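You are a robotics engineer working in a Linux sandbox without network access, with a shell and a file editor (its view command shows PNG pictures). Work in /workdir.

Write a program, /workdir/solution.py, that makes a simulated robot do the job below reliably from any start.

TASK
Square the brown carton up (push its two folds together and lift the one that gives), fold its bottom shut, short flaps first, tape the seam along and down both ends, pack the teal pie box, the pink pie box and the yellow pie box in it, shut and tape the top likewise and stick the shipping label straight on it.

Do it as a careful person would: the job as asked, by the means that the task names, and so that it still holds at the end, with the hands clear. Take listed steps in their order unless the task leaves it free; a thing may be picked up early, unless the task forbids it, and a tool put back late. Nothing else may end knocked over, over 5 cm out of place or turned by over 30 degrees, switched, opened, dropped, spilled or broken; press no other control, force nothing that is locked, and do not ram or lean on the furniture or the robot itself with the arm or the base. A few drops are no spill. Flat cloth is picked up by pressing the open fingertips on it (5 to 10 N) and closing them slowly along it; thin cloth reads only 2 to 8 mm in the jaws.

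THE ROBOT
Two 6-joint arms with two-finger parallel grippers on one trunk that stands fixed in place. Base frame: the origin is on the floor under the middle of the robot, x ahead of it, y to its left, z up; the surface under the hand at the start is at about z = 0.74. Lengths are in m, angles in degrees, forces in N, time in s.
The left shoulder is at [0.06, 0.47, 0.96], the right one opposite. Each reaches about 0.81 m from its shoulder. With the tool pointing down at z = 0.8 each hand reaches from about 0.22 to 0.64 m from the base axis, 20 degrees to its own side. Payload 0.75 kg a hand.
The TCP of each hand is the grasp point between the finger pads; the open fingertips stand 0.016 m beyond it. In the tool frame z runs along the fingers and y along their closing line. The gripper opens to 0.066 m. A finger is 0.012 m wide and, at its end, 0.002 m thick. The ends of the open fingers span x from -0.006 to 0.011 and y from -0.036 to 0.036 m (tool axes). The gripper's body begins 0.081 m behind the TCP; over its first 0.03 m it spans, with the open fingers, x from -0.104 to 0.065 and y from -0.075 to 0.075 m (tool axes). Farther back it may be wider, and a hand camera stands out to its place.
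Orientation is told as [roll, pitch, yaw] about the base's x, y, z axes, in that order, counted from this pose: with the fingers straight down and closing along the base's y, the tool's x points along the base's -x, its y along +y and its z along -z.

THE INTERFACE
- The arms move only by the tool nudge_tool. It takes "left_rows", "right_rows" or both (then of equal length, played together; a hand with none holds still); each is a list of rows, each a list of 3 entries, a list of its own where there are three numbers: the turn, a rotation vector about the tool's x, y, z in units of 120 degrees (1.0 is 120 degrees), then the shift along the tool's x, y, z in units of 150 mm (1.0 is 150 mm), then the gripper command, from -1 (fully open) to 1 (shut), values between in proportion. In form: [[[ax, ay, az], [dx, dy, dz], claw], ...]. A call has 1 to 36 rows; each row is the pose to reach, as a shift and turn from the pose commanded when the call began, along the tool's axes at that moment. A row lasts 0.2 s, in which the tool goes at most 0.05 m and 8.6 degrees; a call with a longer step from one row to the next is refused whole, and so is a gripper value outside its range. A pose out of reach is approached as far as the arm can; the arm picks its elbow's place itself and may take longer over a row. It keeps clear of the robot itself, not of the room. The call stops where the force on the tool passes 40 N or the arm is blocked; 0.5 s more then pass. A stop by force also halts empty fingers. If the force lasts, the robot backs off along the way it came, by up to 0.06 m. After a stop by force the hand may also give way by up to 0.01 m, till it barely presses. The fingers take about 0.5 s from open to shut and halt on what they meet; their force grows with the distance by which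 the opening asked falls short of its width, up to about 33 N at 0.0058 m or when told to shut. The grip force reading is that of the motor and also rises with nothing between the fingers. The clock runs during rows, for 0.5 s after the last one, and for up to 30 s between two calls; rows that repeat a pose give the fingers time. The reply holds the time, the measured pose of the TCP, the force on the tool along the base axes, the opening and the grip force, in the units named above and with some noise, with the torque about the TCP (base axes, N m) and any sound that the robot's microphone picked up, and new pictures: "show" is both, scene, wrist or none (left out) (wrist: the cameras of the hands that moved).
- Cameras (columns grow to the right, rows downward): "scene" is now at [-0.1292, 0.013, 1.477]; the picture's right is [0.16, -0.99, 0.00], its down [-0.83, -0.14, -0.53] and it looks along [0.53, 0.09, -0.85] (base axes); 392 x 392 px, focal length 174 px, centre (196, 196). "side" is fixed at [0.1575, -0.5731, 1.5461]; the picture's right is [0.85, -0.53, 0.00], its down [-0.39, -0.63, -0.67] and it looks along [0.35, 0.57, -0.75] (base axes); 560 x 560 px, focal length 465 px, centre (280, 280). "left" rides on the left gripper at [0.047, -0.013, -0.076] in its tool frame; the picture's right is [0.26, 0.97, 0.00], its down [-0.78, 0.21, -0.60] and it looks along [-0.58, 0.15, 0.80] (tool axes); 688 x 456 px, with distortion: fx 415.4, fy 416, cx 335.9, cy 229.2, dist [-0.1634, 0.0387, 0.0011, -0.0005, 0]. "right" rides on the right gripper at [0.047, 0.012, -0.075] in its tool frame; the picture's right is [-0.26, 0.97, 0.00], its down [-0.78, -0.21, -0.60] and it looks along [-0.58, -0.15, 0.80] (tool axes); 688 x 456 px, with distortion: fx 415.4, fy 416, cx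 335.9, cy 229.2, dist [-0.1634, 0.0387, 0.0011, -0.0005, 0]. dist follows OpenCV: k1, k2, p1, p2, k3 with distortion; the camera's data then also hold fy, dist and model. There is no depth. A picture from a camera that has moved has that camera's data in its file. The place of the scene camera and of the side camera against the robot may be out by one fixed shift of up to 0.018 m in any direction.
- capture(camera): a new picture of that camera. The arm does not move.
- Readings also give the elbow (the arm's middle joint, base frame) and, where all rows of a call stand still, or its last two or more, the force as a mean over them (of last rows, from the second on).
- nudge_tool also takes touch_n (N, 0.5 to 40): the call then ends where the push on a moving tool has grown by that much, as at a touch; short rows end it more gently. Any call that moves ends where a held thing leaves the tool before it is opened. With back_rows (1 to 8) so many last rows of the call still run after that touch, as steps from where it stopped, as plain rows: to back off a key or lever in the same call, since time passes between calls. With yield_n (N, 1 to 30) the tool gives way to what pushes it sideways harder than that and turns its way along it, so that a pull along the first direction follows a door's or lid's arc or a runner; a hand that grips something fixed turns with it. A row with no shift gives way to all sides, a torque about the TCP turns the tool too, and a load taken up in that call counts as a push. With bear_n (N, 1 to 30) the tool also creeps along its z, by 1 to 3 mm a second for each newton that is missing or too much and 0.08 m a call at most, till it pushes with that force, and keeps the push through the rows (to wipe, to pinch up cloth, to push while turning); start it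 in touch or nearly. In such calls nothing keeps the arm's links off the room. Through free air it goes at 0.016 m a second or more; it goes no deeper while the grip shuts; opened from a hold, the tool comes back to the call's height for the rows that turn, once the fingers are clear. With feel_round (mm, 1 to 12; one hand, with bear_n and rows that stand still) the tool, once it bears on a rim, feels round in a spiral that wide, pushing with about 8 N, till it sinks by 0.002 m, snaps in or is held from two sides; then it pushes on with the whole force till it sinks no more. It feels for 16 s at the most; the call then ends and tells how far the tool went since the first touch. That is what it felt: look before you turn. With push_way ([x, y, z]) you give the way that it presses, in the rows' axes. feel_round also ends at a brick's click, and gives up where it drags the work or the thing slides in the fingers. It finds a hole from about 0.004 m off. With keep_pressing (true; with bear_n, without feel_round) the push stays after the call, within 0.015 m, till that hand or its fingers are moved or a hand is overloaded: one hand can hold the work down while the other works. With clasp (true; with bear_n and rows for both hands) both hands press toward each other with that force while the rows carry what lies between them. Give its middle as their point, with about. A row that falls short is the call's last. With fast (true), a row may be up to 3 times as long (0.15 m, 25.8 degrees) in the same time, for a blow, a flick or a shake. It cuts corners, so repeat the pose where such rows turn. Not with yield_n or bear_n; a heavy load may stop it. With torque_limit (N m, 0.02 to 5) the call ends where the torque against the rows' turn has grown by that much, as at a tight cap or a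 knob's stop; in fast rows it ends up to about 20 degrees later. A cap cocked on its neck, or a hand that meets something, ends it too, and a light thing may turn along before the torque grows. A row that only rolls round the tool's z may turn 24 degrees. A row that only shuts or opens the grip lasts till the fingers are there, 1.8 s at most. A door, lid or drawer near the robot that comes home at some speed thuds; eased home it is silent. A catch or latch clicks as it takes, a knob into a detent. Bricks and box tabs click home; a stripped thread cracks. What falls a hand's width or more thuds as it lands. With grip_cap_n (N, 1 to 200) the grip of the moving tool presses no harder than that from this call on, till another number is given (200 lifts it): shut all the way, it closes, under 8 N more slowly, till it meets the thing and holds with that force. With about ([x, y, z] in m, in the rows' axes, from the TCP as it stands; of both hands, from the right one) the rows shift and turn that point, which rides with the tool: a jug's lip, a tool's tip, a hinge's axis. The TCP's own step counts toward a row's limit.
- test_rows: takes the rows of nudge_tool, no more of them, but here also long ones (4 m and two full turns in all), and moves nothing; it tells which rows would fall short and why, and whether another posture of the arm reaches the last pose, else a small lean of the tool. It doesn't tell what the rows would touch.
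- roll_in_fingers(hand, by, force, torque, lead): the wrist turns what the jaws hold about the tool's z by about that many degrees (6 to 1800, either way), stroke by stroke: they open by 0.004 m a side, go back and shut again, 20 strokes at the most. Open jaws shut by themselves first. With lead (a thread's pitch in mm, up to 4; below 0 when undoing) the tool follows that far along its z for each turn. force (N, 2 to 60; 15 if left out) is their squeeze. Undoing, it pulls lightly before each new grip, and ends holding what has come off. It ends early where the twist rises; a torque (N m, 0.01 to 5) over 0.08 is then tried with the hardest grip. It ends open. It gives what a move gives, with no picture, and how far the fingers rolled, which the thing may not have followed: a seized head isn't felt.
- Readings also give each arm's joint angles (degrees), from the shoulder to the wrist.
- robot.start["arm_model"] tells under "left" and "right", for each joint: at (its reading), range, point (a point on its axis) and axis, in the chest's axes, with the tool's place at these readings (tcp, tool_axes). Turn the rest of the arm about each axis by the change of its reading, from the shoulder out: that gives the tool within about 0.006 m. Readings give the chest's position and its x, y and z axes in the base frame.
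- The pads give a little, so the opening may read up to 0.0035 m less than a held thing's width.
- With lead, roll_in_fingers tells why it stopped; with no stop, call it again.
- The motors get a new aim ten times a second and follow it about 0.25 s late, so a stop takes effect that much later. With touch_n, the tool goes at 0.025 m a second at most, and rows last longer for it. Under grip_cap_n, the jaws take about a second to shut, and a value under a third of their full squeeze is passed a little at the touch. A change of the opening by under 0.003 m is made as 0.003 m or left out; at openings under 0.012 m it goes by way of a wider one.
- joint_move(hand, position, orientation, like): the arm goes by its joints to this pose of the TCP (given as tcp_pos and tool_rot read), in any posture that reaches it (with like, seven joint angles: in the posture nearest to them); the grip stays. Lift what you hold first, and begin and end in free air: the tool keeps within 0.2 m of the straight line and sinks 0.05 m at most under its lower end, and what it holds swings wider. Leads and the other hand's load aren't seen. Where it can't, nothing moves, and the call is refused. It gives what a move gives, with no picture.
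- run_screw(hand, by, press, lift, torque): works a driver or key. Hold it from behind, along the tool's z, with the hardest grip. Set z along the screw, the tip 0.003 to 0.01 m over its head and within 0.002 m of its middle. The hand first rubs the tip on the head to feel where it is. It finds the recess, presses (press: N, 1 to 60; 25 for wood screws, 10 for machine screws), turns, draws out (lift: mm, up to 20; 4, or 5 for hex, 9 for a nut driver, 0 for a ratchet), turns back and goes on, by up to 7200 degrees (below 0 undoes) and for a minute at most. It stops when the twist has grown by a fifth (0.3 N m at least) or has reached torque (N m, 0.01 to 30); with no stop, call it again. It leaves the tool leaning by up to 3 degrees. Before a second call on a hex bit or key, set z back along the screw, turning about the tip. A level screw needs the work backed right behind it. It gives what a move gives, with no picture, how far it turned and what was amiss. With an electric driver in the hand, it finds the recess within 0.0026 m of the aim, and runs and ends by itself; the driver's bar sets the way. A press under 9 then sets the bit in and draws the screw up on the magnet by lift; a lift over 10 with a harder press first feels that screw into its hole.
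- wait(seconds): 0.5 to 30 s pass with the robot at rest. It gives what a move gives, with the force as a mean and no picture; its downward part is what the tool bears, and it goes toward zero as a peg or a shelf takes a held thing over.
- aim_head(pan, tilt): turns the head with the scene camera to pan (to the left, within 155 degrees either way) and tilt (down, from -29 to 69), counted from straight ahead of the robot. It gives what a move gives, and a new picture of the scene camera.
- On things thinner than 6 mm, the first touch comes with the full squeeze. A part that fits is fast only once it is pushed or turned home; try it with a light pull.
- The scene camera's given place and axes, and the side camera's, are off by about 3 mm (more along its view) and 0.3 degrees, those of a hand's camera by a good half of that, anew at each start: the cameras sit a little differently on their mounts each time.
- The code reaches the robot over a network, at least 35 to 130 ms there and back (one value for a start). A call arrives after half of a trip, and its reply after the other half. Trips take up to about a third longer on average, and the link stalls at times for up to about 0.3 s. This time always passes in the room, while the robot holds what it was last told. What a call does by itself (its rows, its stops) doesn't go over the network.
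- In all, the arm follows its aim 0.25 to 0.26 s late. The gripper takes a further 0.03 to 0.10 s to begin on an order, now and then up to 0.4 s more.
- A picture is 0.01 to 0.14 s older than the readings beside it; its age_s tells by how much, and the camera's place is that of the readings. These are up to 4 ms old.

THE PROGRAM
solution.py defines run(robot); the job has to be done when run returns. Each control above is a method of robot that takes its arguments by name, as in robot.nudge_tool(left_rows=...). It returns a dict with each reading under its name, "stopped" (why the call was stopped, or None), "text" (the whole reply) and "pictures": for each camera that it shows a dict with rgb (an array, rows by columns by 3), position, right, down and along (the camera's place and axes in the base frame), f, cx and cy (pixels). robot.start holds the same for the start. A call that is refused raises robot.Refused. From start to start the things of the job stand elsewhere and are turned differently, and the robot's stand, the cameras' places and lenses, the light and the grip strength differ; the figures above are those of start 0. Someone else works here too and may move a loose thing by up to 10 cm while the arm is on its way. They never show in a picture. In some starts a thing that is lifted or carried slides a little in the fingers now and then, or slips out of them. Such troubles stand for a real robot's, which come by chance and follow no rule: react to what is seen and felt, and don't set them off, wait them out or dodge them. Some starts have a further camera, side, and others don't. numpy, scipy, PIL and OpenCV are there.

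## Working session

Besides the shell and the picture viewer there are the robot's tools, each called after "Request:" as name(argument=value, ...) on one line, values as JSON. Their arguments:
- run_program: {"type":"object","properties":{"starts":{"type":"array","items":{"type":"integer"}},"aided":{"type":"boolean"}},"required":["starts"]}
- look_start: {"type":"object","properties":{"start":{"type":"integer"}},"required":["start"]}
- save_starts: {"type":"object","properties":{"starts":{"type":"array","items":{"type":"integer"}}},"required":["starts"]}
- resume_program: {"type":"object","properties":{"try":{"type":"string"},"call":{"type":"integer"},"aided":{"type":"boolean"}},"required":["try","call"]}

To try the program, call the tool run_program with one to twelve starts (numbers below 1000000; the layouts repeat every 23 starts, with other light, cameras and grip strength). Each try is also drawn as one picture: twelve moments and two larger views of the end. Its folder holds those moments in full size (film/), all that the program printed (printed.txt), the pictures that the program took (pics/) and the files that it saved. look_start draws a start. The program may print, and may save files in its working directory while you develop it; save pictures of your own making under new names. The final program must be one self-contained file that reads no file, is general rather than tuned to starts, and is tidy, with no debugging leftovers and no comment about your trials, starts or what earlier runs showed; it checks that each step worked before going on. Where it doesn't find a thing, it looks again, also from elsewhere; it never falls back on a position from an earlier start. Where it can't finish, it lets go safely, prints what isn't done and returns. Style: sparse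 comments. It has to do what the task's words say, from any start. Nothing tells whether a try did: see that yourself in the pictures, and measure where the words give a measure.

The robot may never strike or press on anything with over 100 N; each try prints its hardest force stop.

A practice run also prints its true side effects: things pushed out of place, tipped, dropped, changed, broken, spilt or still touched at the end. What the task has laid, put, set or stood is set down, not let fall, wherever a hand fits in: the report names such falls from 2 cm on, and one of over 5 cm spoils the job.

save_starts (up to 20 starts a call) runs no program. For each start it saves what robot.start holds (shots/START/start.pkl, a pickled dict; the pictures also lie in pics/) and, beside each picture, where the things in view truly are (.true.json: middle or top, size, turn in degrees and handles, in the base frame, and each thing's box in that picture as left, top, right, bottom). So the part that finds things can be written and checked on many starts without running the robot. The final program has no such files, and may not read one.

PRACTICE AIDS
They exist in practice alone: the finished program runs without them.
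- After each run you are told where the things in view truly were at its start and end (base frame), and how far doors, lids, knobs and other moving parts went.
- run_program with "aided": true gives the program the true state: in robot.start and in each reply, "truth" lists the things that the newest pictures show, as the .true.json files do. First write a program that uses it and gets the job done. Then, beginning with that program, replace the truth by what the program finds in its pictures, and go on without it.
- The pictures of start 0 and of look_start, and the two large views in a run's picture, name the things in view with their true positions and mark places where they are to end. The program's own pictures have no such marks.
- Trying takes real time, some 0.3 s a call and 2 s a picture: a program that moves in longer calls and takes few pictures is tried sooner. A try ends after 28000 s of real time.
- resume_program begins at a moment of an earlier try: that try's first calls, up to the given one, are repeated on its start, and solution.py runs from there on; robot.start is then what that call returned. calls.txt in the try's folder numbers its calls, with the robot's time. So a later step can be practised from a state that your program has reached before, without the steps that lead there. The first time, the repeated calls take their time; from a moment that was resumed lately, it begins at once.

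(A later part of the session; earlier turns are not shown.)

```bash
cd /workdir && cat src/a_base.py src/b_motion.py
```

```text
"""Squares up a flat carton, tapes its bottom, packs three pie boxes, tapes its top and labels it.

Lengths are in metres, forces in newtons, joint angles in radians and all other angles in degrees.
"""
from dataclasses import dataclass, field, replace

import cv2
import numpy as np
from scipy.spatial.transform import Rotation

HANDS = ('left', 'right')
X, Y, Z = np.eye(3)
ZERO = np.zeros(3)
TABLE = 0.74
TIP = 0.017


class Trouble(Exception):
    """A step did not turn out as it should."""


def need(condition, what):
    if not condition:
        raise Trouble(what)


def sin(a):
    return np.sin(np.radians(a))


def cos(a):
    return np.cos(np.radians(a))


def norm(v):
    return float(np.linalg.norm(v))


def unit(v):
    return np.asarray(v, float) / norm(v)


def heading(a):
    return np.array([cos(a), sin(a), 0.0])


def bearing(v):
    return float(np.degrees(np.arctan2(v[1], v[0])))


def nearest(angle, to, period=360):
    return to + (angle - to + period / 2) % period - period / 2


def rot(vector):
    return cv2.Rodrigues(np.asarray(vector, float))[0]


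def rotvec(R):
    return Rotation.from_matrix(R).as_rotvec()


def about(axis, angle):
    return rot(axis * np.radians(angle))


def frame(z, y):
    z = unit(z)
    y = unit(y - z * (y @ z))
    return np.column_stack([np.cross(y, z), y, z])


def from_rpy(angles):
    return Rotation.from_euler('xyz', angles, degrees=True).as_matrix() * [-1, 1, -1]


def to_rpy(R):
    return Rotation.from_matrix(R * [-1, 1, -1]).as_euler('xyz', degrees=True)


def leaning(tilt, toward, across=False, flip=1):
    """Fingers tilted from straight down toward a heading; the jaws close in that plane or across it."""
    d = heading(toward)
    jaws = np.cross(Z, d) if across else d * cos(tilt) + Z * sin(tilt)
    return frame(d * sin(tilt) - Z * cos(tilt), flip * jaws)


@dataclass(frozen=True)
class Aim:
    """Where a hand is to be: TCP, tool axes, opening (None keeps it) and the force it exerts."""
    p: np.ndarray
    R: np.ndarray
    w: float = None
    F: np.ndarray = field(default_factory=lambda: ZERO)

    def moved(self, by):
        return replace(self, p=self.p + by)

    def up(self, by):
        return self.moved(Z * by)

    def back(self, by):
        return self.moved(-self.R[:, 2] * by)

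    def opened(self, w):
        return replace(self, w=w)

    def pushing(self, F=ZERO):
        return replace(self, F=np.asarray(F, float))


def tip(p, R, w=None, F=ZERO, x=0.0, y=0.0):
    """The aim that puts the point (x, y) of the fingertips' plane at p."""
    return Aim(p - R @ [x, y, TIP], R, w, F)


def sweep_of(pose, keys, step=0.02, turn=5):
    """Samples pose(*key) between the keys; pose gives an aim or a tuple of aims."""
    out = []
    for k0, k1 in zip(keys, keys[1:]):
        k0, k1 = np.array(k0, float), np.array(k1, float)
        ends = zip(np.atleast_1d(pose(*k0)), np.atleast_1d(pose(*k1)))
        n = 1 + int(max(max(norm(a.p - b.p) / step, np.degrees(norm(rotvec(a.R.T @ b.R))) / turn) for a, b in ends))
        out += [pose(*k) for k in np.linspace(k0, k1, n + 1)[1:]]
    return out


# ---------------------------------------------------------------- arms

def spin(t):
    c, s = np.cos(t), np.sin(t)
    return np.array([[c, -s, 0], [s, c, 0], [0, 0, 1]])


def bend(t):
    c, s = np.cos(t), np.sin(t)
    return np.array([[c, 0, s], [0, 1, 0], [-s, 0, c]])


def six(values):
    return np.radians(np.delete(values, 2, axis=0))


class Arm:
    """Kinematics of one six-joint arm."""
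    UPPER = np.array([0.05955, 0, 0.3])
    FORE = 0.3
    HAND = 0.1998

    def __init__(self, model, chest):
        self.range = six(model['range'])
        self.sense = np.sign(model['axis'][0][2])
        self.shoulder = np.add(model['point'][1], chest)

    def chain(self, q):
        """TCP, tool axes, elbow and wrist."""
        upper = spin(self.sense * q[0]) @ bend(q[1])
        elbow = self.shoulder + upper @ self.UPPER
        fore = upper @ bend(q[2])
        wrist = elbow + fore[:, 2] * self.FORE
        R = fore @ spin(self.sense * q[3]) @ bend(q[4]) @ spin(self.sense * q[5])
        return wrist + R[:, 2] * self.HAND, R, elbow, wrist

    def pose(self, q):
        return self.chain(q)[:2]

    def axes(self, q):
        """Each joint's axis and a point on it."""
        _, R, elbow, wrist = self.chain(q)
        base = spin(self.sense * q[0])
        fore = base @ bend(q[1] + q[2]) @ spin(self.sense * q[3])
        s = self.sense
        return (np.array([s * Z, base[:, 1], base[:, 1], s * fore[:, 2], fore[:, 1], s * R[:, 2]]),
                np.array([self.shoulder, self.shoulder, elbow, wrist, wrist, wrist]))

    def solve(self, p, R, near):
        """The joints nearest to near, and their margin to the limits (below 0 when out of reach)."""
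        d = p - R[:, 2] * self.HAND - self.shoulder
        upper, crook = norm(self.UPPER), np.arctan2(self.UPPER[0], self.UPPER[2])
        c = (d @ d - upper ** 2 - self.FORE ** 2) / (2 * upper * self.FORE)
        e = np.arccos(np.clip(c, -1, 0.988))
        waist = np.arctan2(d[1], d[0])
        q2 = np.arctan2(norm(d[:2]), d[2]) - np.arctan2(self.FORE * np.sin(e), upper + self.FORE * np.cos(e)) - crook
        W = (spin(waist) @ bend(q2 + e + crook)).T @ R
        options = []
        for f in (1, -1):
            q4, q5 = np.arctan2(f * W[1, 2], f * W[0, 2]), f * np.arccos(np.clip(W[2, 2], -1, 1))
            V = (spin(q4) @ bend(q5)).T @ W
            q = np.array([waist, q2, e + crook, q4, q5, np.arctan2(V[1, 0], V[0, 0])])
            q[[0, 3, 5]] *= self.sense
            q[[3, 5]] = nearest(q[[3, 5]], near[[3, 5]], 2 * np.pi)
            options.append(q)
        q = min(options, key=lambda q: abs(q - near)[3:].sum())
        return q, min(self.room(q).min(), e if c < 0.988 else 5 * (0.988 - c))

    def room(self, q):
        return np.minimum(q - self.range[:, 0], self.range[:, 1] - q)


def lattice(*spans):
    axes = [np.linspace(a, b, 2 + int((b - a) / 0.018)) for a, b in spans]
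    return np.stack(np.meshgrid(*axes), -1).reshape(-1, 3)


FINGER = np.concatenate([lattice(x, y, (z, z)) for x, y, z in [
    ((-0.004, 0.006), (0, 0.002), TIP), ((-0.01, 0.011), (0, 0.008), 0.002), ((-0.016, 0.017), (0, 0.014), -0.014),
    ((-0.022, 0.022), (0.003, 0.02), -0.03), ((-0.028, 0.028), (0.006, 0.027), -0.045),
    ((-0.028, 0.028), (0.006, 0.027), -0.06)]])
FINGER = np.unique(FINGER, axis=0)
GRIPPER = [lattice((-0.022, 0.022), (-0.076, 0.076), (-0.096, -0.072)),
           lattice((0.035, 0.058), (-0.033, 0.033), (-0.09, -0.068)),
           lattice((-0.12, -0.04), (-0.024, 0.024), (-0.135, -0.095))]


class Hand:
    """One arm's state, its calibration and the sag and friction that its commands make up for."""
    STIFFNESS = np.array([50, 143, 166, 30, 37, 20.0])
    SLACK = np.radians([0.16, 0.33, 0.27, 0.13, 0.14, 0.12])

    def __init__(self, name, start):
        self.name = name
        self.arm = Arm(start['arm_model'][name], start['chest position'])
        self.offset, self.mount = np.zeros(6), np.zeros(6)
        self.way, self.bias = np.zeros(6), np.zeros(6)
        self.w, self.F, self.firm, self.lost = 0.066, ZERO, False, True
        self.carry()
        self.read(start)
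        self.halt()
        picture, (p, R) = start['pictures'][name], self.told
        self.eye = R.T @ (picture['position'] - p)
        self.gaze = R.T @ unit(picture['along'] - 0.18 * np.asarray(picture['down']))

    def carry(self, weight=0.0, load=np.zeros((0, 3)), centre=ZERO, point=ZERO):
        """Sets the load's weight and, in tool axes, its outline, its centre and the point that pushes."""
        self.weight, self.load, self.centre, self.point = weight, load, centre, point

    def read(self, reply):
        self.told = np.array(reply[self.name + '_tcp_pos']), from_rpy(reply[self.name + '_tool_rot'])
        self.reading = six(reply[self.name + '_joint angles'])
        if abs(self.reading[4]) > 0.26:
            self.reading = self.arm.solve(*self.told, self.reading)[0]
        self.width = reply[self.name + '_width']

    @property
    def joints(self):
        return self.reading + self.offset

    @property
    def now(self):
        return Aim(*self.arm.pose(self.joints), self.width)

    @property
    def tip(self):
        return self.now.back(-TIP).p

    @property
    def aim(self):
        return Aim(*self.arm.pose(self.q), self.w, self.F)

    def give(self, q, F):
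        """How far the joints give under the arm's uncompensated weight, the load and the force F."""
        p, R, elbow, wrist = self.arm.chain(q)
        axes, points = self.arm.axes(q)
        shoulder = self.arm.shoulder
        loads = [(shoulder + 0.88 * (elbow - shoulder), 3.25 * Z, 2), (elbow + 0.62 * (wrist - elbow), 3.05 * Z, 3),
                 (wrist + 0.45 * (p - wrist), 2.22 * Z, 6), (p + R @ self.point, F, 6),
                 (p + R @ self.centre, self.weight * Z, 6)]
        torque = sum((np.cross(at - points, f) * axes).sum(1) * (np.arange(6) < n) for at, f, n in loads)
        return torque / self.STIFFNESS

    def excess(self):
        """The force beyond the planned one that explains how far the joints trail."""
        A = np.column_stack([self.give(self.q, e) - self.give(self.q, ZERO) for e in np.eye(3)])
        return np.linalg.lstsq(A / self.SLACK[:, None], (self.q - self.joints) / self.SLACK, rcond=None)[0]

    def order(self):
        """The joint command that brings the arm to rest at self.q."""
        give = self.give(self.q, self.F)
        if self.firm and abs(give[0]) > 0.002:
            self.way[0] = np.sign(give[0])
        return self.q - self.offset + give + 0.95 * (self.SLACK + 0.42 * abs(give)) * self.way + self.bias

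    def advance(self, q, w, F):
        self.bias = self.bias * np.exp(-abs(q - self.q).max() / 0.25)
        self.way = np.clip(self.way + (q - self.q) / 0.002, -1, 1)
        self.q, self.w, self.F = q, self.w if w is None else w, F

    def halt(self):
        self.q, self.F, self.lost = self.joints, ZERO, True
        self.way, self.bias = np.zeros(6), np.zeros(6)
        self.sent = self.arm.pose(self.reading + self.give(self.q, ZERO))

    def posture(self, aim, then=()):
        """The joints for an aim that are near the present ones and leave room for the aims that follow."""
        options = []
        for wrist in [(a, b, c) for a in (-1.5, 0, 1.5) for b in (-1, 1) for c in (-2, 0, 2)]:
            q = self.arm.solve(aim.p, aim.R, np.r_[ZERO, wrist])[0]
            if any(np.allclose(q, other) for _, other in options):
                continue
            later, room = q, self.arm.room(q)[3:].min()
            for step in then:
                later = self.arm.solve(step.p, step.R, later)[0]
                room = min(room, self.arm.room(later)[3:].min())
            options.append((abs(q - self.q).sum() + 30 * max(0, 0.4 - room) + 2 * max(0, abs(q[3]) - 1.6), q))
        return min(options, key=lambda option: option[0])[1]

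    def reaches(self, aim, margin=0.1):
        return self.arm.solve(aim.p, aim.R, self.posture(aim))[1] > margin

    def viewing(self, target, turn, tilt, roll, distance):
        """The aim from which the camera sees the target; turn counts from the shoulder's line to it."""
        R = leaning(tilt, bearing(target - self.arm.shoulder) + turn, True) @ about(Z, roll)
        return Aim(target - R @ (self.eye + self.gaze * distance), R, 0.066)

    def balls(self, q=None):
        """Centres and radii of balls that fill the arm and its load."""
        p, R, elbow, wrist = self.arm.chain(self.joints if q is None else q)
        fingers = FINGER + Y * (self.width if q is None else self.w) / 2
        tool = p + np.concatenate([fingers, fingers * [1, -1, 1], *GRIPPER, self.load]) @ R.T
        links = np.r_[np.linspace(p - 0.13 * R[:, 2], wrist, 4), np.linspace(wrist, elbow, 9),
                      np.linspace(elbow, self.arm.shoulder, 7)]
        return np.r_[tool, links], np.r_[np.zeros(len(tool)), np.full(len(links), 0.042)]

    def bodies(self):
        """The arm as convex sets of points."""
        p, R, elbow, wrist = self.arm.chain(self.joints)
        finger, cube = FINGER + Y * self.width / 2, lattice(*[(-0.008, 0.008)] * 3) * 5
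        ends = p - 0.13 * R[:, 2], wrist, elbow, self.arm.shoulder
        return ([p + part @ R.T for part in (finger, finger * [1, -1, 1], *GRIPPER)]
                + [np.concatenate(np.linspace(a + cube, b + cube, 6)) for a, b in zip(ends, ends[1:])])


class Mover:
    """Turns aims into rows for the robot."""

    def __init__(self, robot):
        self.robot = robot
        self.hands = {name: Hand(name, robot.start) for name in HANDS}
        self.left, self.right = self.hands['left'], self.hands['right']
        self.heard = ''

    def call(self, control, **arguments):
        try:
            reply = getattr(self.robot, control)(**arguments)
        except self.robot.Refused as refusal:
            raise Trouble('a move was refused: %s' % refusal)
        for hand in self.hands.values():
            hand.read(reply)
        self.heard += ' '.join(line for line in reply['text'].split('\n') if line.startswith('heard'))
        return reply

    def run(self, paths, **options):
        """Plays lists of (joints, opening, force), one list for each hand that moves."""
        length = max(map(len, paths.values()))
        orders = {}
        for name, path in paths.items():
            hand = self.hands[name]
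            orders[name] = [np.r_[hand.arm.solve(*hand.sent, hand.q)[0], hand.w]]
            for item in path + path[-1:] * (length - len(path)):
                hand.advance(*item)
                orders[name].append(np.r_[hand.order(), hand.w])
        rows = [row for i in range(length) for row in self.split({n: o[i:i + 2] for n, o in orders.items()})]
        self.heard = ''
        try:
            for first in range(0, len(rows), 36):
                self.send(rows[first:first + 36], options)
        except Trouble:
            for name in paths:
                self.hands[name].halt()
            raise

    def split(self, steps):
        """Cuts one step of the joints into rows that are short enough."""
        count = 1 + int(max(abs(b - a).max() for a, b in steps.values()) / 0.25)
        while True:
            poses = {name: [(*self.hands[name].arm.pose(v[:6]), b[6]) for v in np.linspace(a, b, count + 1)]
                     for name, (a, b) in steps.items()}
            if all(norm(u[0] - v[0]) < 0.048 and norm(rotvec(u[1].T @ v[1])) < 0.145
                   for path in poses.values() for u, v in zip(path, path[1:])):
                return [{name: path[i + 1] for name, path in poses.items()} for i in range(count)]
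            count += 1

    def send(self, rows, options):
        arguments = {}
        for name in rows[0]:
            p0, R0 = self.hands[name].sent
            arguments[name + '_rows'] = [
                [(np.degrees(rotvec(R0.T @ R)) / 120).tolist(), (R0.T @ (p - p0) / 0.15).tolist(),
                 float(np.clip(1 - w / 0.033, -1, 1))] for p, R, w in (row[name] for row in rows)]
            self.hands[name].sent = rows[-1][name][:2]
        stopped = self.call('nudge_tool', **arguments, **options)['stopped']
        need(not stopped, 'a move was stopped: %s' % stopped)

    def follow(self, options=None, **paths):
        """Plays lists of aims."""
        joints = {}
        for name, path in paths.items():
            arm, q = self.hands[name].arm, self.hands[name].q
            joints[name] = []
            for aim in path:
                q, margin = arm.solve(aim.p, aim.R, q)
                need(margin > -1, 'the %s hand cannot reach its place' % name)
                joints[name].append((q, aim.w, aim.F))
        self.run(joints, **(options or {}))

    def go(self, step=0.035, turn=7, hold=0, options=None, **aims):
        """Straight lines to the aims, with the forces ramped gently."""
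        starts = {name: self.hands[name].aim for name in aims}
        count = 1
        for name, b in aims.items():
            a = starts[name]
            count = max(count, norm(b.p - a.p) / step, np.degrees(norm(rotvec(a.R.T @ b.R))) / turn,
                        norm(b.F - a.F) / (2 if norm(b.F) < 7 else 1.2))
        shares = np.r_[np.linspace(0, 1, int(np.ceil(count)) + 1)[1:], np.ones(hold)]
        paths = {}
        for name, b in aims.items():
            a = starts[name]
            w = rotvec(a.R.T @ b.R)
            paths[name] = [Aim(a.p + (b.p - a.p) * k, a.R @ rot(w * k), b.w, a.F + (b.F - a.F) * k) for k in shares]
        self.follow(options, **paths)

    def swing(self, hand, q, w=None):
        """Goes straight by the joints."""
        if hand.q[4] * q[4] < 0:
            return self.jump(hand, q)
        count = 2 + int(abs(q - hand.q).max() / 0.12)
        self.run({hand.name: [(v, w, ZERO) for v in np.linspace(hand.q, q, count + 1)[1:]]})

    def jump(self, hand, q):
        """A move by the joints that also passes the wrist's straight posture and sets the command anew."""
        hand.advance(q, None, ZERO)
        order = hand.order()
        p, R = hand.arm.pose(order)
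        try:
            stopped = self.call('joint_move', hand=hand.name, position=p.tolist(), orientation=to_rpy(R).tolist(),
                                like=np.insert(np.degrees(order), 2, 0).tolist())['stopped']
            need(not stopped, 'a move was stopped: %s' % stopped)
        except Trouble:
            hand.halt()
            raise
        hand.sent, hand.lost = (p, R), False

    def settle(self, *names, within=0.0015, tries=3):
        """Corrects what friction has left of a free move."""
        for _ in range(tries):
            off = [self.hands[n] for n in names if norm(self.hands[n].now.p - self.hands[n].aim.p) > within]
            if not off:
                return
            for hand in off:
                error = hand.q - hand.joints
                large = abs(error) > 0.0015
                hand.bias = hand.bias + error * large * (hand.way * np.sign(error) > 0.9)
                hand.way = np.where(large, np.sign(error), hand.way)
            self.run({hand.name: [(hand.q, hand.w, hand.F)] * 2 for hand in off})

    def grip(self, name, w, hold=2, **options):
        self.go(hold=hold, options=options, **{name: self.hands[name].aim.opened(w)})
```

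```bash
cd /workdir && cat src/c_vision.py src/d_carton.py src/e_things.py
```

```text
# ---------------------------------------------------------------- pictures

@dataclass(frozen=True)
class Tint:
    """A mix of the balanced colours, the share of the brightness from which it counts, and the widest print on it."""
    mix: tuple
    share: float
    fill: float = 0.0
    base: float = 0.0


BROWN = Tint((1, 0, -1), 0.08)
RED = Tint((1, -0.5, -0.5), 0.17)
WHITE = Tint((1, 1, 1), 0.15, 0.012, -1.5)
PIE_TINTS = {'teal': Tint((-1, 0.5, 0.5), 0.065, 0.05), 'pink': Tint((0.3, -1, 0.7), 0.04, 0.05),
             'yellow': Tint((0, 1, -1), 0.11, 0.05)}


class View:
    """One picture and its camera."""

    def __init__(self, name, picture, arms, reading=None):
        self.name, self.arms, self.reading = name, arms, reading
        self.rgb = picture['rgb']
        u, _, vt = np.linalg.svd(np.column_stack([picture['right'], picture['down'], picture['along']]))
        self.told = self.p, self.R = np.array(picture['position'], float), u @ vt
        self.f = np.array([picture['f'], picture.get('fy', picture['f'])])
        self.middle = np.array([picture['cx'], picture['cy']]) - 0.5
        self.lens = np.zeros(5) if picture.get('dist') is None else np.array(picture['dist'], float)
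        self.size = np.array(self.rgb.shape[1::-1])
        self.hidden = np.zeros(self.rgb.shape[:2], np.float32)
        self.blur = 2.0 if name == 'scene' else 3.0

    def place(self, mount, arm=None, offset=None):
        """Corrects the camera's pose for its mount and, on a hand, for the joints' offsets."""
        p, R = self.told
        if arm is not None:
            (p0, R0), (p1, R1) = arm.pose(self.reading), arm.pose(self.reading + offset)
            p, R = p1 + R1 @ R0.T @ (p - p0), R1 @ R0.T @ R
        self.p, self.R = p + R @ mount[:3], R @ rot(mount[3:])

    @property
    def scale(self):
        """Pixels to the metre on the table."""
        return self.f[0] * max(-self.R[2, 2], 0.6) / max(self.p[2] - TABLE - 0.02, 0.1)

    def distort(self, xy):
        k1, k2, p1, p2, k3 = self.lens
        x, y = xy[..., :1], xy[..., 1:]
        r2 = np.minimum(x * x + y * y, 2.0)
        skew = np.concatenate([2 * p1 * x * y + p2 * (r2 + 2 * x * x), p1 * (r2 + 2 * y * y) + 2 * p2 * x * y], -1)
        return (xy * (1 + r2 * (k1 + r2 * (k2 + r2 * k3))) + skew) * self.f + self.middle

    def depth(self, points):
        return (points - self.p) @ self.R[:, 2]

    def flat(self, points):
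        local = (points - self.p) @ self.R
        return local[..., :2] / np.maximum(local[..., 2:], 1e-3)

    def pixel(self, points):
        return self.distort(self.flat(points))

    def on(self, pixels, z):
        """Where the pixels' rays meet the level z."""
        pixels = np.asarray(pixels, float)
        xy = (pixels - self.middle) / self.f
        for _ in range(10):
            xy = xy + (pixels - self.distort(xy)) / self.f
        rays = np.concatenate([xy, np.ones_like(xy[..., :1])], -1) @ self.R.T
        return self.p + rays * ((z - self.p[2]) / rays[..., 2:])

    def inside(self, pixels, margin=2):
        return ((pixels > margin) & (pixels < self.size - 1 - margin)).all(-1)

    def table_colours(self):
        pixels = self.pixel(grid(0.33, 0.66, -0.5, 0.35, 0.01) + Z * TABLE).reshape(-1, 2)
        pixels = pixels[self.inside(pixels)].astype(int)
        return self.rgb[pixels[:, 1], pixels[:, 0]]

    def balance(self, white):
        """Scales the table's colour to one and hides what is dark where the arms are."""
        self.colour = cv2.GaussianBlur(self.rgb.astype(np.float32), (0, 0), 0.25 * self.blur) / np.float32(white)
        self.light = self.colour.sum(-1) + 0.1
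        arms = self.silhouette([part[self.depth(part) > 0.02] for part in self.arms if self.depth(part).max() > 0.03])
        arms = grown(arms, self.f[0] * 0.035) & (self.light < 1.7) & (self.share(BROWN) < BROWN.share)
        self.hidden = grown(arms, self.blur - 1).astype(np.float32)

    def signal(self, tint):
        return self.colour @ np.float32(tint.mix) + tint.base

    def share(self, tint):
        return self.signal(tint) / self.light

    def silhouette(self, parts, scale=1):
        mask = np.zeros(self.size[::-1] * scale, np.uint8)
        for part in parts:
            pixels = ((self.pixel(part) + 0.5) * scale - 0.5) * 16
            cv2.fillConvexPoly(mask, cv2.convexHull(pixels.clip(-1e6, 1e6).astype(np.int32)), 1, shift=4)
        return mask

    def outline(self, parts):
        """Points on the outline of convex parts, as (corner, corner, share), with outward normals in pixels."""
        corners = np.concatenate(parts)
        xy = self.flat(corners) * self.f[0]
        samples, hulls, first = [], [], 0
        for part in parts:
            i = first + cv2.convexHull(xy[first:first + len(part)].astype(np.float32), returnPoints=False)[:, 0]
            j = np.roll(i, -1)
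            normals = (xy[j] - xy[i])[:, ::-1] * [1, -1]
            normals /= np.linalg.norm(normals, axis=1, keepdims=True) + 1e-9
            hulls.append((normals, (normals * xy[i]).sum(1)))
            for a, b, normal in zip(i, j, normals):
                count = int(norm(corners[a] - corners[b]) / 0.007 + 0.4)
                samples += [(a, b, (k + 0.5) / count, *normal) for k in range(count)]
            first += len(part)
        samples = np.array(samples)
        spots, normals = samples[:, :3], samples[:, 3:]
        at = self.flat(spot_points(corners, spots)) * self.f[0]

        def covered(by):
            return np.any([((at + normals * by) @ n.T < d).all(1) for n, d in hulls], axis=0)

        keep = covered(-self.blur) & ~covered(0.7) & ~covered(1.5 * self.blur) & (abs(at) < 1.2 * self.f[0]).all(1)
        keep &= self.inside(self.distort(at / self.f[0]), 2 * self.blur)
        along = normals[:, ::-1] * [-1, 1]
        along = self.distort((at + along) / self.f[0]) - self.distort(at / self.f[0])
        normals = along[:, ::-1] * [1, -1] / np.linalg.norm(along, axis=1, keepdims=True)
        return spots[keep], normals[keep]

    def edges(self, pixels, normals, span, tint):
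        """Looks along the normals for where the tint ends: the pixels found, which were found, which could be."""
        half = int(2 * max(self.blur, span / 5))
        steps = np.arange(-int(2 * span) - half, int(2 * span) + half + 1) / 2
        lines = pixels[:, None] + normals[:, None] * steps[:, None]
        signal, light = sample(self.signal(tint), lines), sample(self.light, lines)
        blind = (sample(self.hidden, lines) > 0.3) | ~self.inside(lines)

        def sides(values):
            total = np.cumsum(values, 1)
            mean = (total[:, half:] - total[:, :-half]) / half
            return mean[:, :-half] - values[:, half:-half] / half + values[:, :-2 * half] / half, mean[:, half:]

        (s_in, s_out), (l_in, l_out), unseen = sides(signal), sides(light), sum(sides(blind * 1.0)) > 1e-6
        inner, outer = s_in / l_in / tint.share, s_out / l_out / tint.share
        score = (np.minimum(inner, 2) - outer.clip(0)) * (inner > 1) * (outer < 0.6 * inner) * ~unseen
        best = (score * (1 - 0.3 * (steps[half:-half] / span) ** 2)).argmax(1)
        rows = np.arange(len(pixels))
        fall = (signal[:, :-1] - signal[:, 1:]).clip(0) ** 2 + 1e-12
        middles, at = steps[:-1] + 0.25, steps[half:-half][best]
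        for width in (half / 2, self.blur / 2):
            weight = fall * np.exp(-0.5 * ((middles - at[:, None]) / width) ** 2) + 1e-30
            at = weight @ middles / weight.sum(1)
        return pixels + normals * at[:, None], score[rows, best] > 0.5, ~unseen[:, unseen.shape[1] // 2]


def grown(mask, by):
    return cv2.dilate(mask.astype(np.uint8), np.ones((2 * int(by) + 1,) * 2, np.uint8)) > 0


def grid(x0, x1, y0, y1, step):
    x, y = np.meshgrid(np.arange(x0, x1, step), np.arange(y0, y1, step), indexing='ij')
    return np.stack([x, y, 0 * x], -1)


def sample(image, pixels):
    pixels = pixels.astype(np.float32)
    return cv2.remap(image, pixels[..., 0], pixels[..., 1], cv2.INTER_LINEAR, borderMode=cv2.BORDER_REPLICATE)


def spot_points(corners, spots):
    a, b = corners[spots[:, 0].astype(int)], corners[spots[:, 1].astype(int)]
    return a + (b - a) * spots[:, 2:]


def block(origin, axes, *spans):
    return origin + np.array([(a, b, c) for a in spans[0] for b in spans[1] for c in spans[2]]) @ np.array(axes)


def table_white(views):
    colours = np.concatenate([view.table_colours() for view in views]).astype(float)
    blue = colours[:, 2]
    return np.median(colours[(blue >= np.percentile(blue, 75)) & (blue <= np.percentile(blue, 95))], axis=0)


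@dataclass
class Fit:
    values: np.ndarray
    doubt: np.ndarray
    match: float
    count: int


def fit(shape, guess, spread, views, tint, reaches=(0.02, 0.01, 0.005, 0.003), wobble=0.001):
    """Fits the parameters of shape(values), a list of convex parts, to the tint's edges in the views.

    reaches: how far to look for an edge, round by round. wobble: how far a camera's place may be off.
    """
    guess, spread, n = np.array(guess, float), np.array(spread, float), len(guess)
    x = np.zeros(n + 2 * len(views))
    hessian, match, count = np.eye(len(x)), 0.0, 0
    for reach in reaches:
        parts, found, expected = shape(guess + x[:n] * spread), [], 0
        for k, view in enumerate(views):
            corners = np.concatenate(parts)
            if view.depth(corners).min() < 0.02:
                continue
            spots, normals = view.outline(parts)
            if len(spots) < 4:
                continue
            points = spot_points(corners, spots)
            scale = view.f[0] / np.median(view.depth(points))
            span = float(np.clip(reach * scale, 2, 90))
            shift = x[n + 2 * k:n + 2 * k + 2] * wobble * scale
            pixels, good, open_ = view.edges(view.pixel(points) + shift, normals, span, tint)
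            expected += (good | open_).sum()
            if good.any():
                found.append((k, view, spots[good], normals[good], pixels[good], scale, max(0.6, span / 6)))
        if not found:
            return Fit(guess, spread, 0.0, 0)

        def misses(x):
            corners = np.concatenate(shape(guess + x[:n] * spread))
            return np.concatenate([
                ((view.pixel(spot_points(corners, spots)) + x[n + 2 * k:n + 2 * k + 2] * wobble * scale - pixels)
                 * normals).sum(1) / noise for k, view, spots, normals, pixels, scale, noise in found])

        worth = np.concatenate([np.full(len(f[2]), min(1, 30 / len(f[2]))) for f in found])
        for _ in range(2):
            miss = misses(x)
            J = np.column_stack([(misses(x + 1e-3 * e) - miss) / 1e-3 for e in np.eye(len(x))])
            step = np.zeros(len(x))
            for tolerance in (8, 4, 2, 1.5, 1.5):
                weighted = J.T * (worth / (1 + ((miss + J @ step) / tolerance) ** 2))
                hessian = weighted @ J + np.eye(len(x))
                step = -np.linalg.solve(hessian, weighted @ miss + x)
            x = x + step
        count = int((abs(misses(x)) < 2).sum())
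        match = count / max(expected, 1)
    return Fit(guess + x[:n] * spread, np.sqrt(np.diag(np.linalg.inv(hessian)))[:n] * spread, match, count)


def evidence(view, tint):
    """+1 where the tint shows and -1 where it doesn't."""
    votes = np.clip(2 * view.share(tint) / tint.share - 2, -1, 1)
    size = int(tint.fill * view.scale) // 2 * 2 + 1
    votes = cv2.morphologyEx(votes, cv2.MORPH_CLOSE, np.ones((size, size), np.uint8))
    return np.where((view.hidden > 0) & (votes < 0), -0.3, votes).astype(np.float32)


def misfit(view, parts, tint):
    """The area where the tint and the parts' silhouette disagree, as a share of the silhouette."""
    inside, tinted = view.silhouette(parts) > 0, view.share(tint) > tint.share
    slack = 0.004 * view.scale
    missing = ~grown(~inside, slack) & ~tinted & (view.hidden == 0)
    extra = grown(inside, 0.025 * view.scale) & ~grown(inside, slack) & tinted
    return (missing.sum() + extra.sum()) / (inside.sum() + 1)


def search(view, votes, shape, places, reach, rim):
    """Slides shape(x, y, ...) over the votes from each of the places; returns the best score (to 1) and place."""
    results = []
    for place in places:
        place = np.array(place, float)
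        for limit in (reach, 0.02):
            parts = shape(place)
            mask = view.silhouette(parts, 2)
            mask = cv2.resize(mask.astype(np.float32), tuple(view.size), interpolation=cv2.INTER_AREA)
            mask = 1.6 * mask - 0.6 * cv2.dilate(mask, np.ones((int(rim * view.scale + 1) * 2 + 1,) * 2, np.uint8))
            x, y, w, h = cv2.boundingRect((mask != 0).astype(np.uint8))
            if w * h == 0:
                break
            centre = np.concatenate(parts).mean(0)
            m = int(limit * view.scale) + 1
            padded = cv2.copyMakeBorder(votes, m, m, m, m, cv2.BORDER_CONSTANT, value=-0.3)
            scores = cv2.matchTemplate(padded[y:y + h + 2 * m, x:x + w + 2 * m], mask[y:y + h, x:x + w], cv2.TM_CCORR)
            _, score, _, shift = cv2.minMaxLoc(scores)
            place[:2] += (view.on(view.pixel(centre) + shift - m, centre[2]) - centre)[:2].clip(-0.5, 0.5)
        else:
            results.append((score / abs(mask).sum(), place))
    return max(results, key=lambda result: result[0], default=(0, np.array(places[0], float)))


# ---------------------------------------------------------------- the carton's shape

LONG, SHORT, HEIGHT, BOARD, FLAP = 0.21, 0.15, 0.101, 0.0034, 0.076
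FAR, NEAR, LEFT, RIGHT = range(4)


def carton_parts(centre, a, b, corner, upper, lower):
    """Walls and flaps. a runs along the long walls, b across; upper and lower are the flaps' angles."""
    c = np.cross(a, b)
    slant = a * cos(corner) + b * sin(corner)
    out = a * sin(corner) - b * cos(corner)
    sides = [(-slant * SHORT / 2, a, -b, LONG, 0), (slant * SHORT / 2, a, b, LONG, 0),
             (a * LONG / 2, slant, out, SHORT, 0.004), (-a * LONG / 2, slant, -out, SHORT, 0.004)]
    parts = []
    for i, (middle, along, normal, width, short) in enumerate(sides):
        edge = HEIGHT / 2 - short
        parts.append(block(centre + middle, (along, c, normal), (-width / 2, width / 2), (-edge, edge), (0, BOARD)))
        for end, angle in ((c, upper[i]), (-c, lower[i])):
            axes = along, end * cos(angle) - normal * sin(angle), normal * cos(angle) + end * sin(angle)
            thick = np.interp(angle, (0, 90), (0, -BOARD / 2)) + np.array([0, BOARD])
            parts.append(block(centre + middle + end * edge, axes, (0.003 - width / 2, width / 2 - 0.003), (0, FLAP), thick))
    return parts


class Lying:
    """The carton on one long wall: that wall's middle, its heading, and the corner's angle (2 when flat)."""

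    def __init__(self, x, y, yaw, corner):
        self.values = self.x, self.y, self.yaw, self.corner = x, y, yaw, corner
        self.along, self.away = heading(yaw), heading(yaw + 90)
        self.axes = about(Z, yaw + 90)
        self.centre = self.at(0, LONG / 2 + SHORT / 2 * cos(corner), BOARD + SHORT / 2 * sin(corner))
        self.spread = 0.02, 0.02, 6, 0.1 if corner < 3 else 12

    def at(self, away, along, height):
        """A point measured from the middle of the lower left fold."""
        return np.array([self.x, self.y, TABLE]) + self.away * away + self.along * (along - LONG / 2) + Z * height

    def like(self, *values):
        return Lying(*values, *self.values[len(values):])

    def variants(self):
        return [Lying(*self.values[:3], corner) for corner in (2, 20, 45, 75)]

    def parts(self):
        return carton_parts(self.centre, self.along, Z, self.corner, [0] * 4, [0] * 4)


class Standing:
    """The carton on end: the middle and heading of its upper opening, its corner's angle and its upper flaps."""
    spread = 0.02, 0.02, 6, 6, 10, 10, 10, 10

    def __init__(self, x, y, yaw, corner, *flaps, inverted):
        self.values = (x, y, yaw, corner, *flaps)
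        self.x, self.y, self.yaw, self.corner, self.flaps, self.inverted = x, y, yaw, corner, flaps, inverted
        self.a, self.far = heading(yaw), heading(yaw - 90)
        self.top = np.array([x, y, TABLE + HEIGHT + (FLAP if inverted else BOARD / 2)])
        self.centre = self.at(0, 0, -HEIGHT / 2)

    def at(self, along, far=0.0, height=0.0):
        return self.top + self.a * along + self.far * far + Z * height

    def like(self, *values):
        return Standing(*values, *self.values[len(values):], inverted=self.inverted)

    def with_flaps(self, far=None, near=None, left=None, right=None):
        flaps = [old if new is None else new for old, new in zip(self.flaps, (far, near, left, right))]
        return self.like(*self.values[:4], *flaps)

    def facing(self, yaw):
        """The same carton, described with the heading that is nearest to yaw."""
        same = abs(nearest(self.yaw, yaw) - yaw) <= 90
        flaps = self.flaps if same else [self.flaps[i] for i in (NEAR, FAR, RIGHT, LEFT)]
        return self.like(self.x, self.y, nearest(self.yaw, yaw, 180), self.corner, *flaps)

    def variants(self):
        return [self.with_flaps(*flaps) for flaps in
                ((0, 0, 0, 0), (0, 0, 60, 60), (40, 0, 85, 85), (48, 48, 88, 88), (90, 90, 90, 90))]

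    def parts(self):
        return carton_parts(self.centre, self.a, -self.far, self.corner, self.flaps, [0 if self.inverted else 90] * 4)


def flap_axes(out, angle):
    """The way from a flap's hinge to its edge, and its outer normal; out is the wall's."""
    return Z * cos(angle) - out * sin(angle), out * cos(angle) + Z * sin(angle)


# ---------------------------------------------------------------- the other things

GUN_LEVEL, PIE_LEVEL, LABEL_LEVEL = TABLE + 0.033, TABLE + 0.022, TABLE + 0.075
LABEL_LENGTH, LABEL_BAND = 0.114, 0.019


def level(yaw):
    return heading(yaw), heading(yaw + 90), Z


def gun_parts(roller, axes):
    """Roll and handle. From the roller's middle the axes run forward, toward the roll and along the roller."""
    ring = [(0.0545 * cos(a) - 0.1045, 0.0545 * sin(a) + 0.06, z) for a in range(0, 360, 20) for z in (-0.025, 0.024)]
    bar = [(u, 0.033 + w * s, z * t) for u in (-0.2945, -0.1645) for w, z in ((0.011, 0.01), (0.007, 0.014))
           for s in (-1, 1) for t in (-1, 1)]
    return [roller + np.array(points) @ np.array(axes) for points in (ring, bar)]


def lying_gun(values):
    return gun_parts(np.r_[values[:2], GUN_LEVEL], level(values[2]))


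def pie_parts(values):
    z = values[3] if len(values) > 3 else PIE_LEVEL
    return [block(np.r_[values[:2], z], level(values[2]), (-0.059, 0.059), (-0.024, 0.024), (-0.018, 0.018))]


def label_parts(values):
    """The label's white part, from the middle of its free edge."""
    z = values[3] if len(values) > 3 else LABEL_LEVEL
    return [block(np.r_[values[:2], z], level(values[2]), (0, LABEL_LENGTH - LABEL_BAND), (-0.038, 0.038), (-0.0002, 0))]


def gun_blocks(values):
    spans = [((-0.16, -0.05), (0.005, 0.115), (0, 0.06)), ((-0.165, 0.012), (-0.015, 0.05), (0, 0.06)),
             ((-0.295, -0.165), (0.022, 0.044), (0, 0.047))]
    return [block(np.r_[values[:2], TABLE], level(values[2]), *span) for span in spans]


def feeder_blocks(label):
    return [block(np.r_[label[:2], TABLE], level(label[2]), *span) for span in
            (((0.02, 0.145), (-0.06, 0.06), (0, 0.075)), ((0, 0.02), (-0.038, 0.038), (0.07, 0.075)))]


@dataclass(frozen=True)
class Kind:
    """What a thing looks like: shape(x, y, yaw), its tint, its possible yaws and how much room is round it."""
    name: str
    shape: object
    tint: Tint
    yaws: range
    rim: float = 0.006


FLAT = Kind('flat carton', lambda values: Lying(*values, 2).parts(), BROWN, range(-175, 0, 8))
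GUN = Kind('tape gun', lying_gun, RED, range(-60, 61, 10))
LABEL = Kind('label', label_parts, WHITE, range(-50, 51, 10), 0.012)
PIES = {name: Kind(name + ' pie box', pie_parts, tint, range(0, 180, 15)) for name, tint in PIE_TINTS.items()}


def find(view, kind, middle, reach, ignore=()):
    """Searches the table within reach of a point, but not the parts to be ignored; returns (x, y, yaw) or None."""
    top = np.concatenate(kind.shape(ZERO))[:, 2].max()
    region = block(np.r_[middle[:2], 0], np.eye(3), (-reach, reach), (-reach, reach), (TABLE, top))
    inside = view.silhouette([region]) > view.silhouette([part for part in ignore if view.depth(part).min() > 0.02])
    votes = np.where(inside, evidence(view, kind.tint), -1).astype(np.float32)
    place = middle
    for limit in (reach, 0.02):
        score, place = search(view, votes, kind.shape, [(*place[:2], yaw) for yaw in kind.yaws], limit, kind.rim)
    found = fit(kind.shape, place, [0.02, 0.02, 8], [view], kind.tint, (0.012, 0.006, 0.003, 0.002))
    shown = view.inside(view.pixel(np.concatenate(kind.shape(found.values)))).mean()
    sure = score > 0.5 and found.match > 0.33 and shown > 0.7 and (found.doubt < [0.004, 0.004, 3]).all()
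    return found.values if sure else None


def table_edge(view):
    """Where the table begins, ahead of the robot."""
    points = grid(0.15, 0.42, -0.55, 0.3, 0.004) + Z * TABLE
    pixels = view.pixel(points)
    plain = (abs(sample(view.share(BROWN), pixels)) < 0.05) & (sample(view.light, pixels) > 1.9)
    rows = plain.mean(1)
    steps = [rows[i:i + 4].min() - rows[i - 4:i].min() for i in range(4, len(rows) - 4)]
    return points[4 + int(np.argmax(steps)), 0, 0]
```

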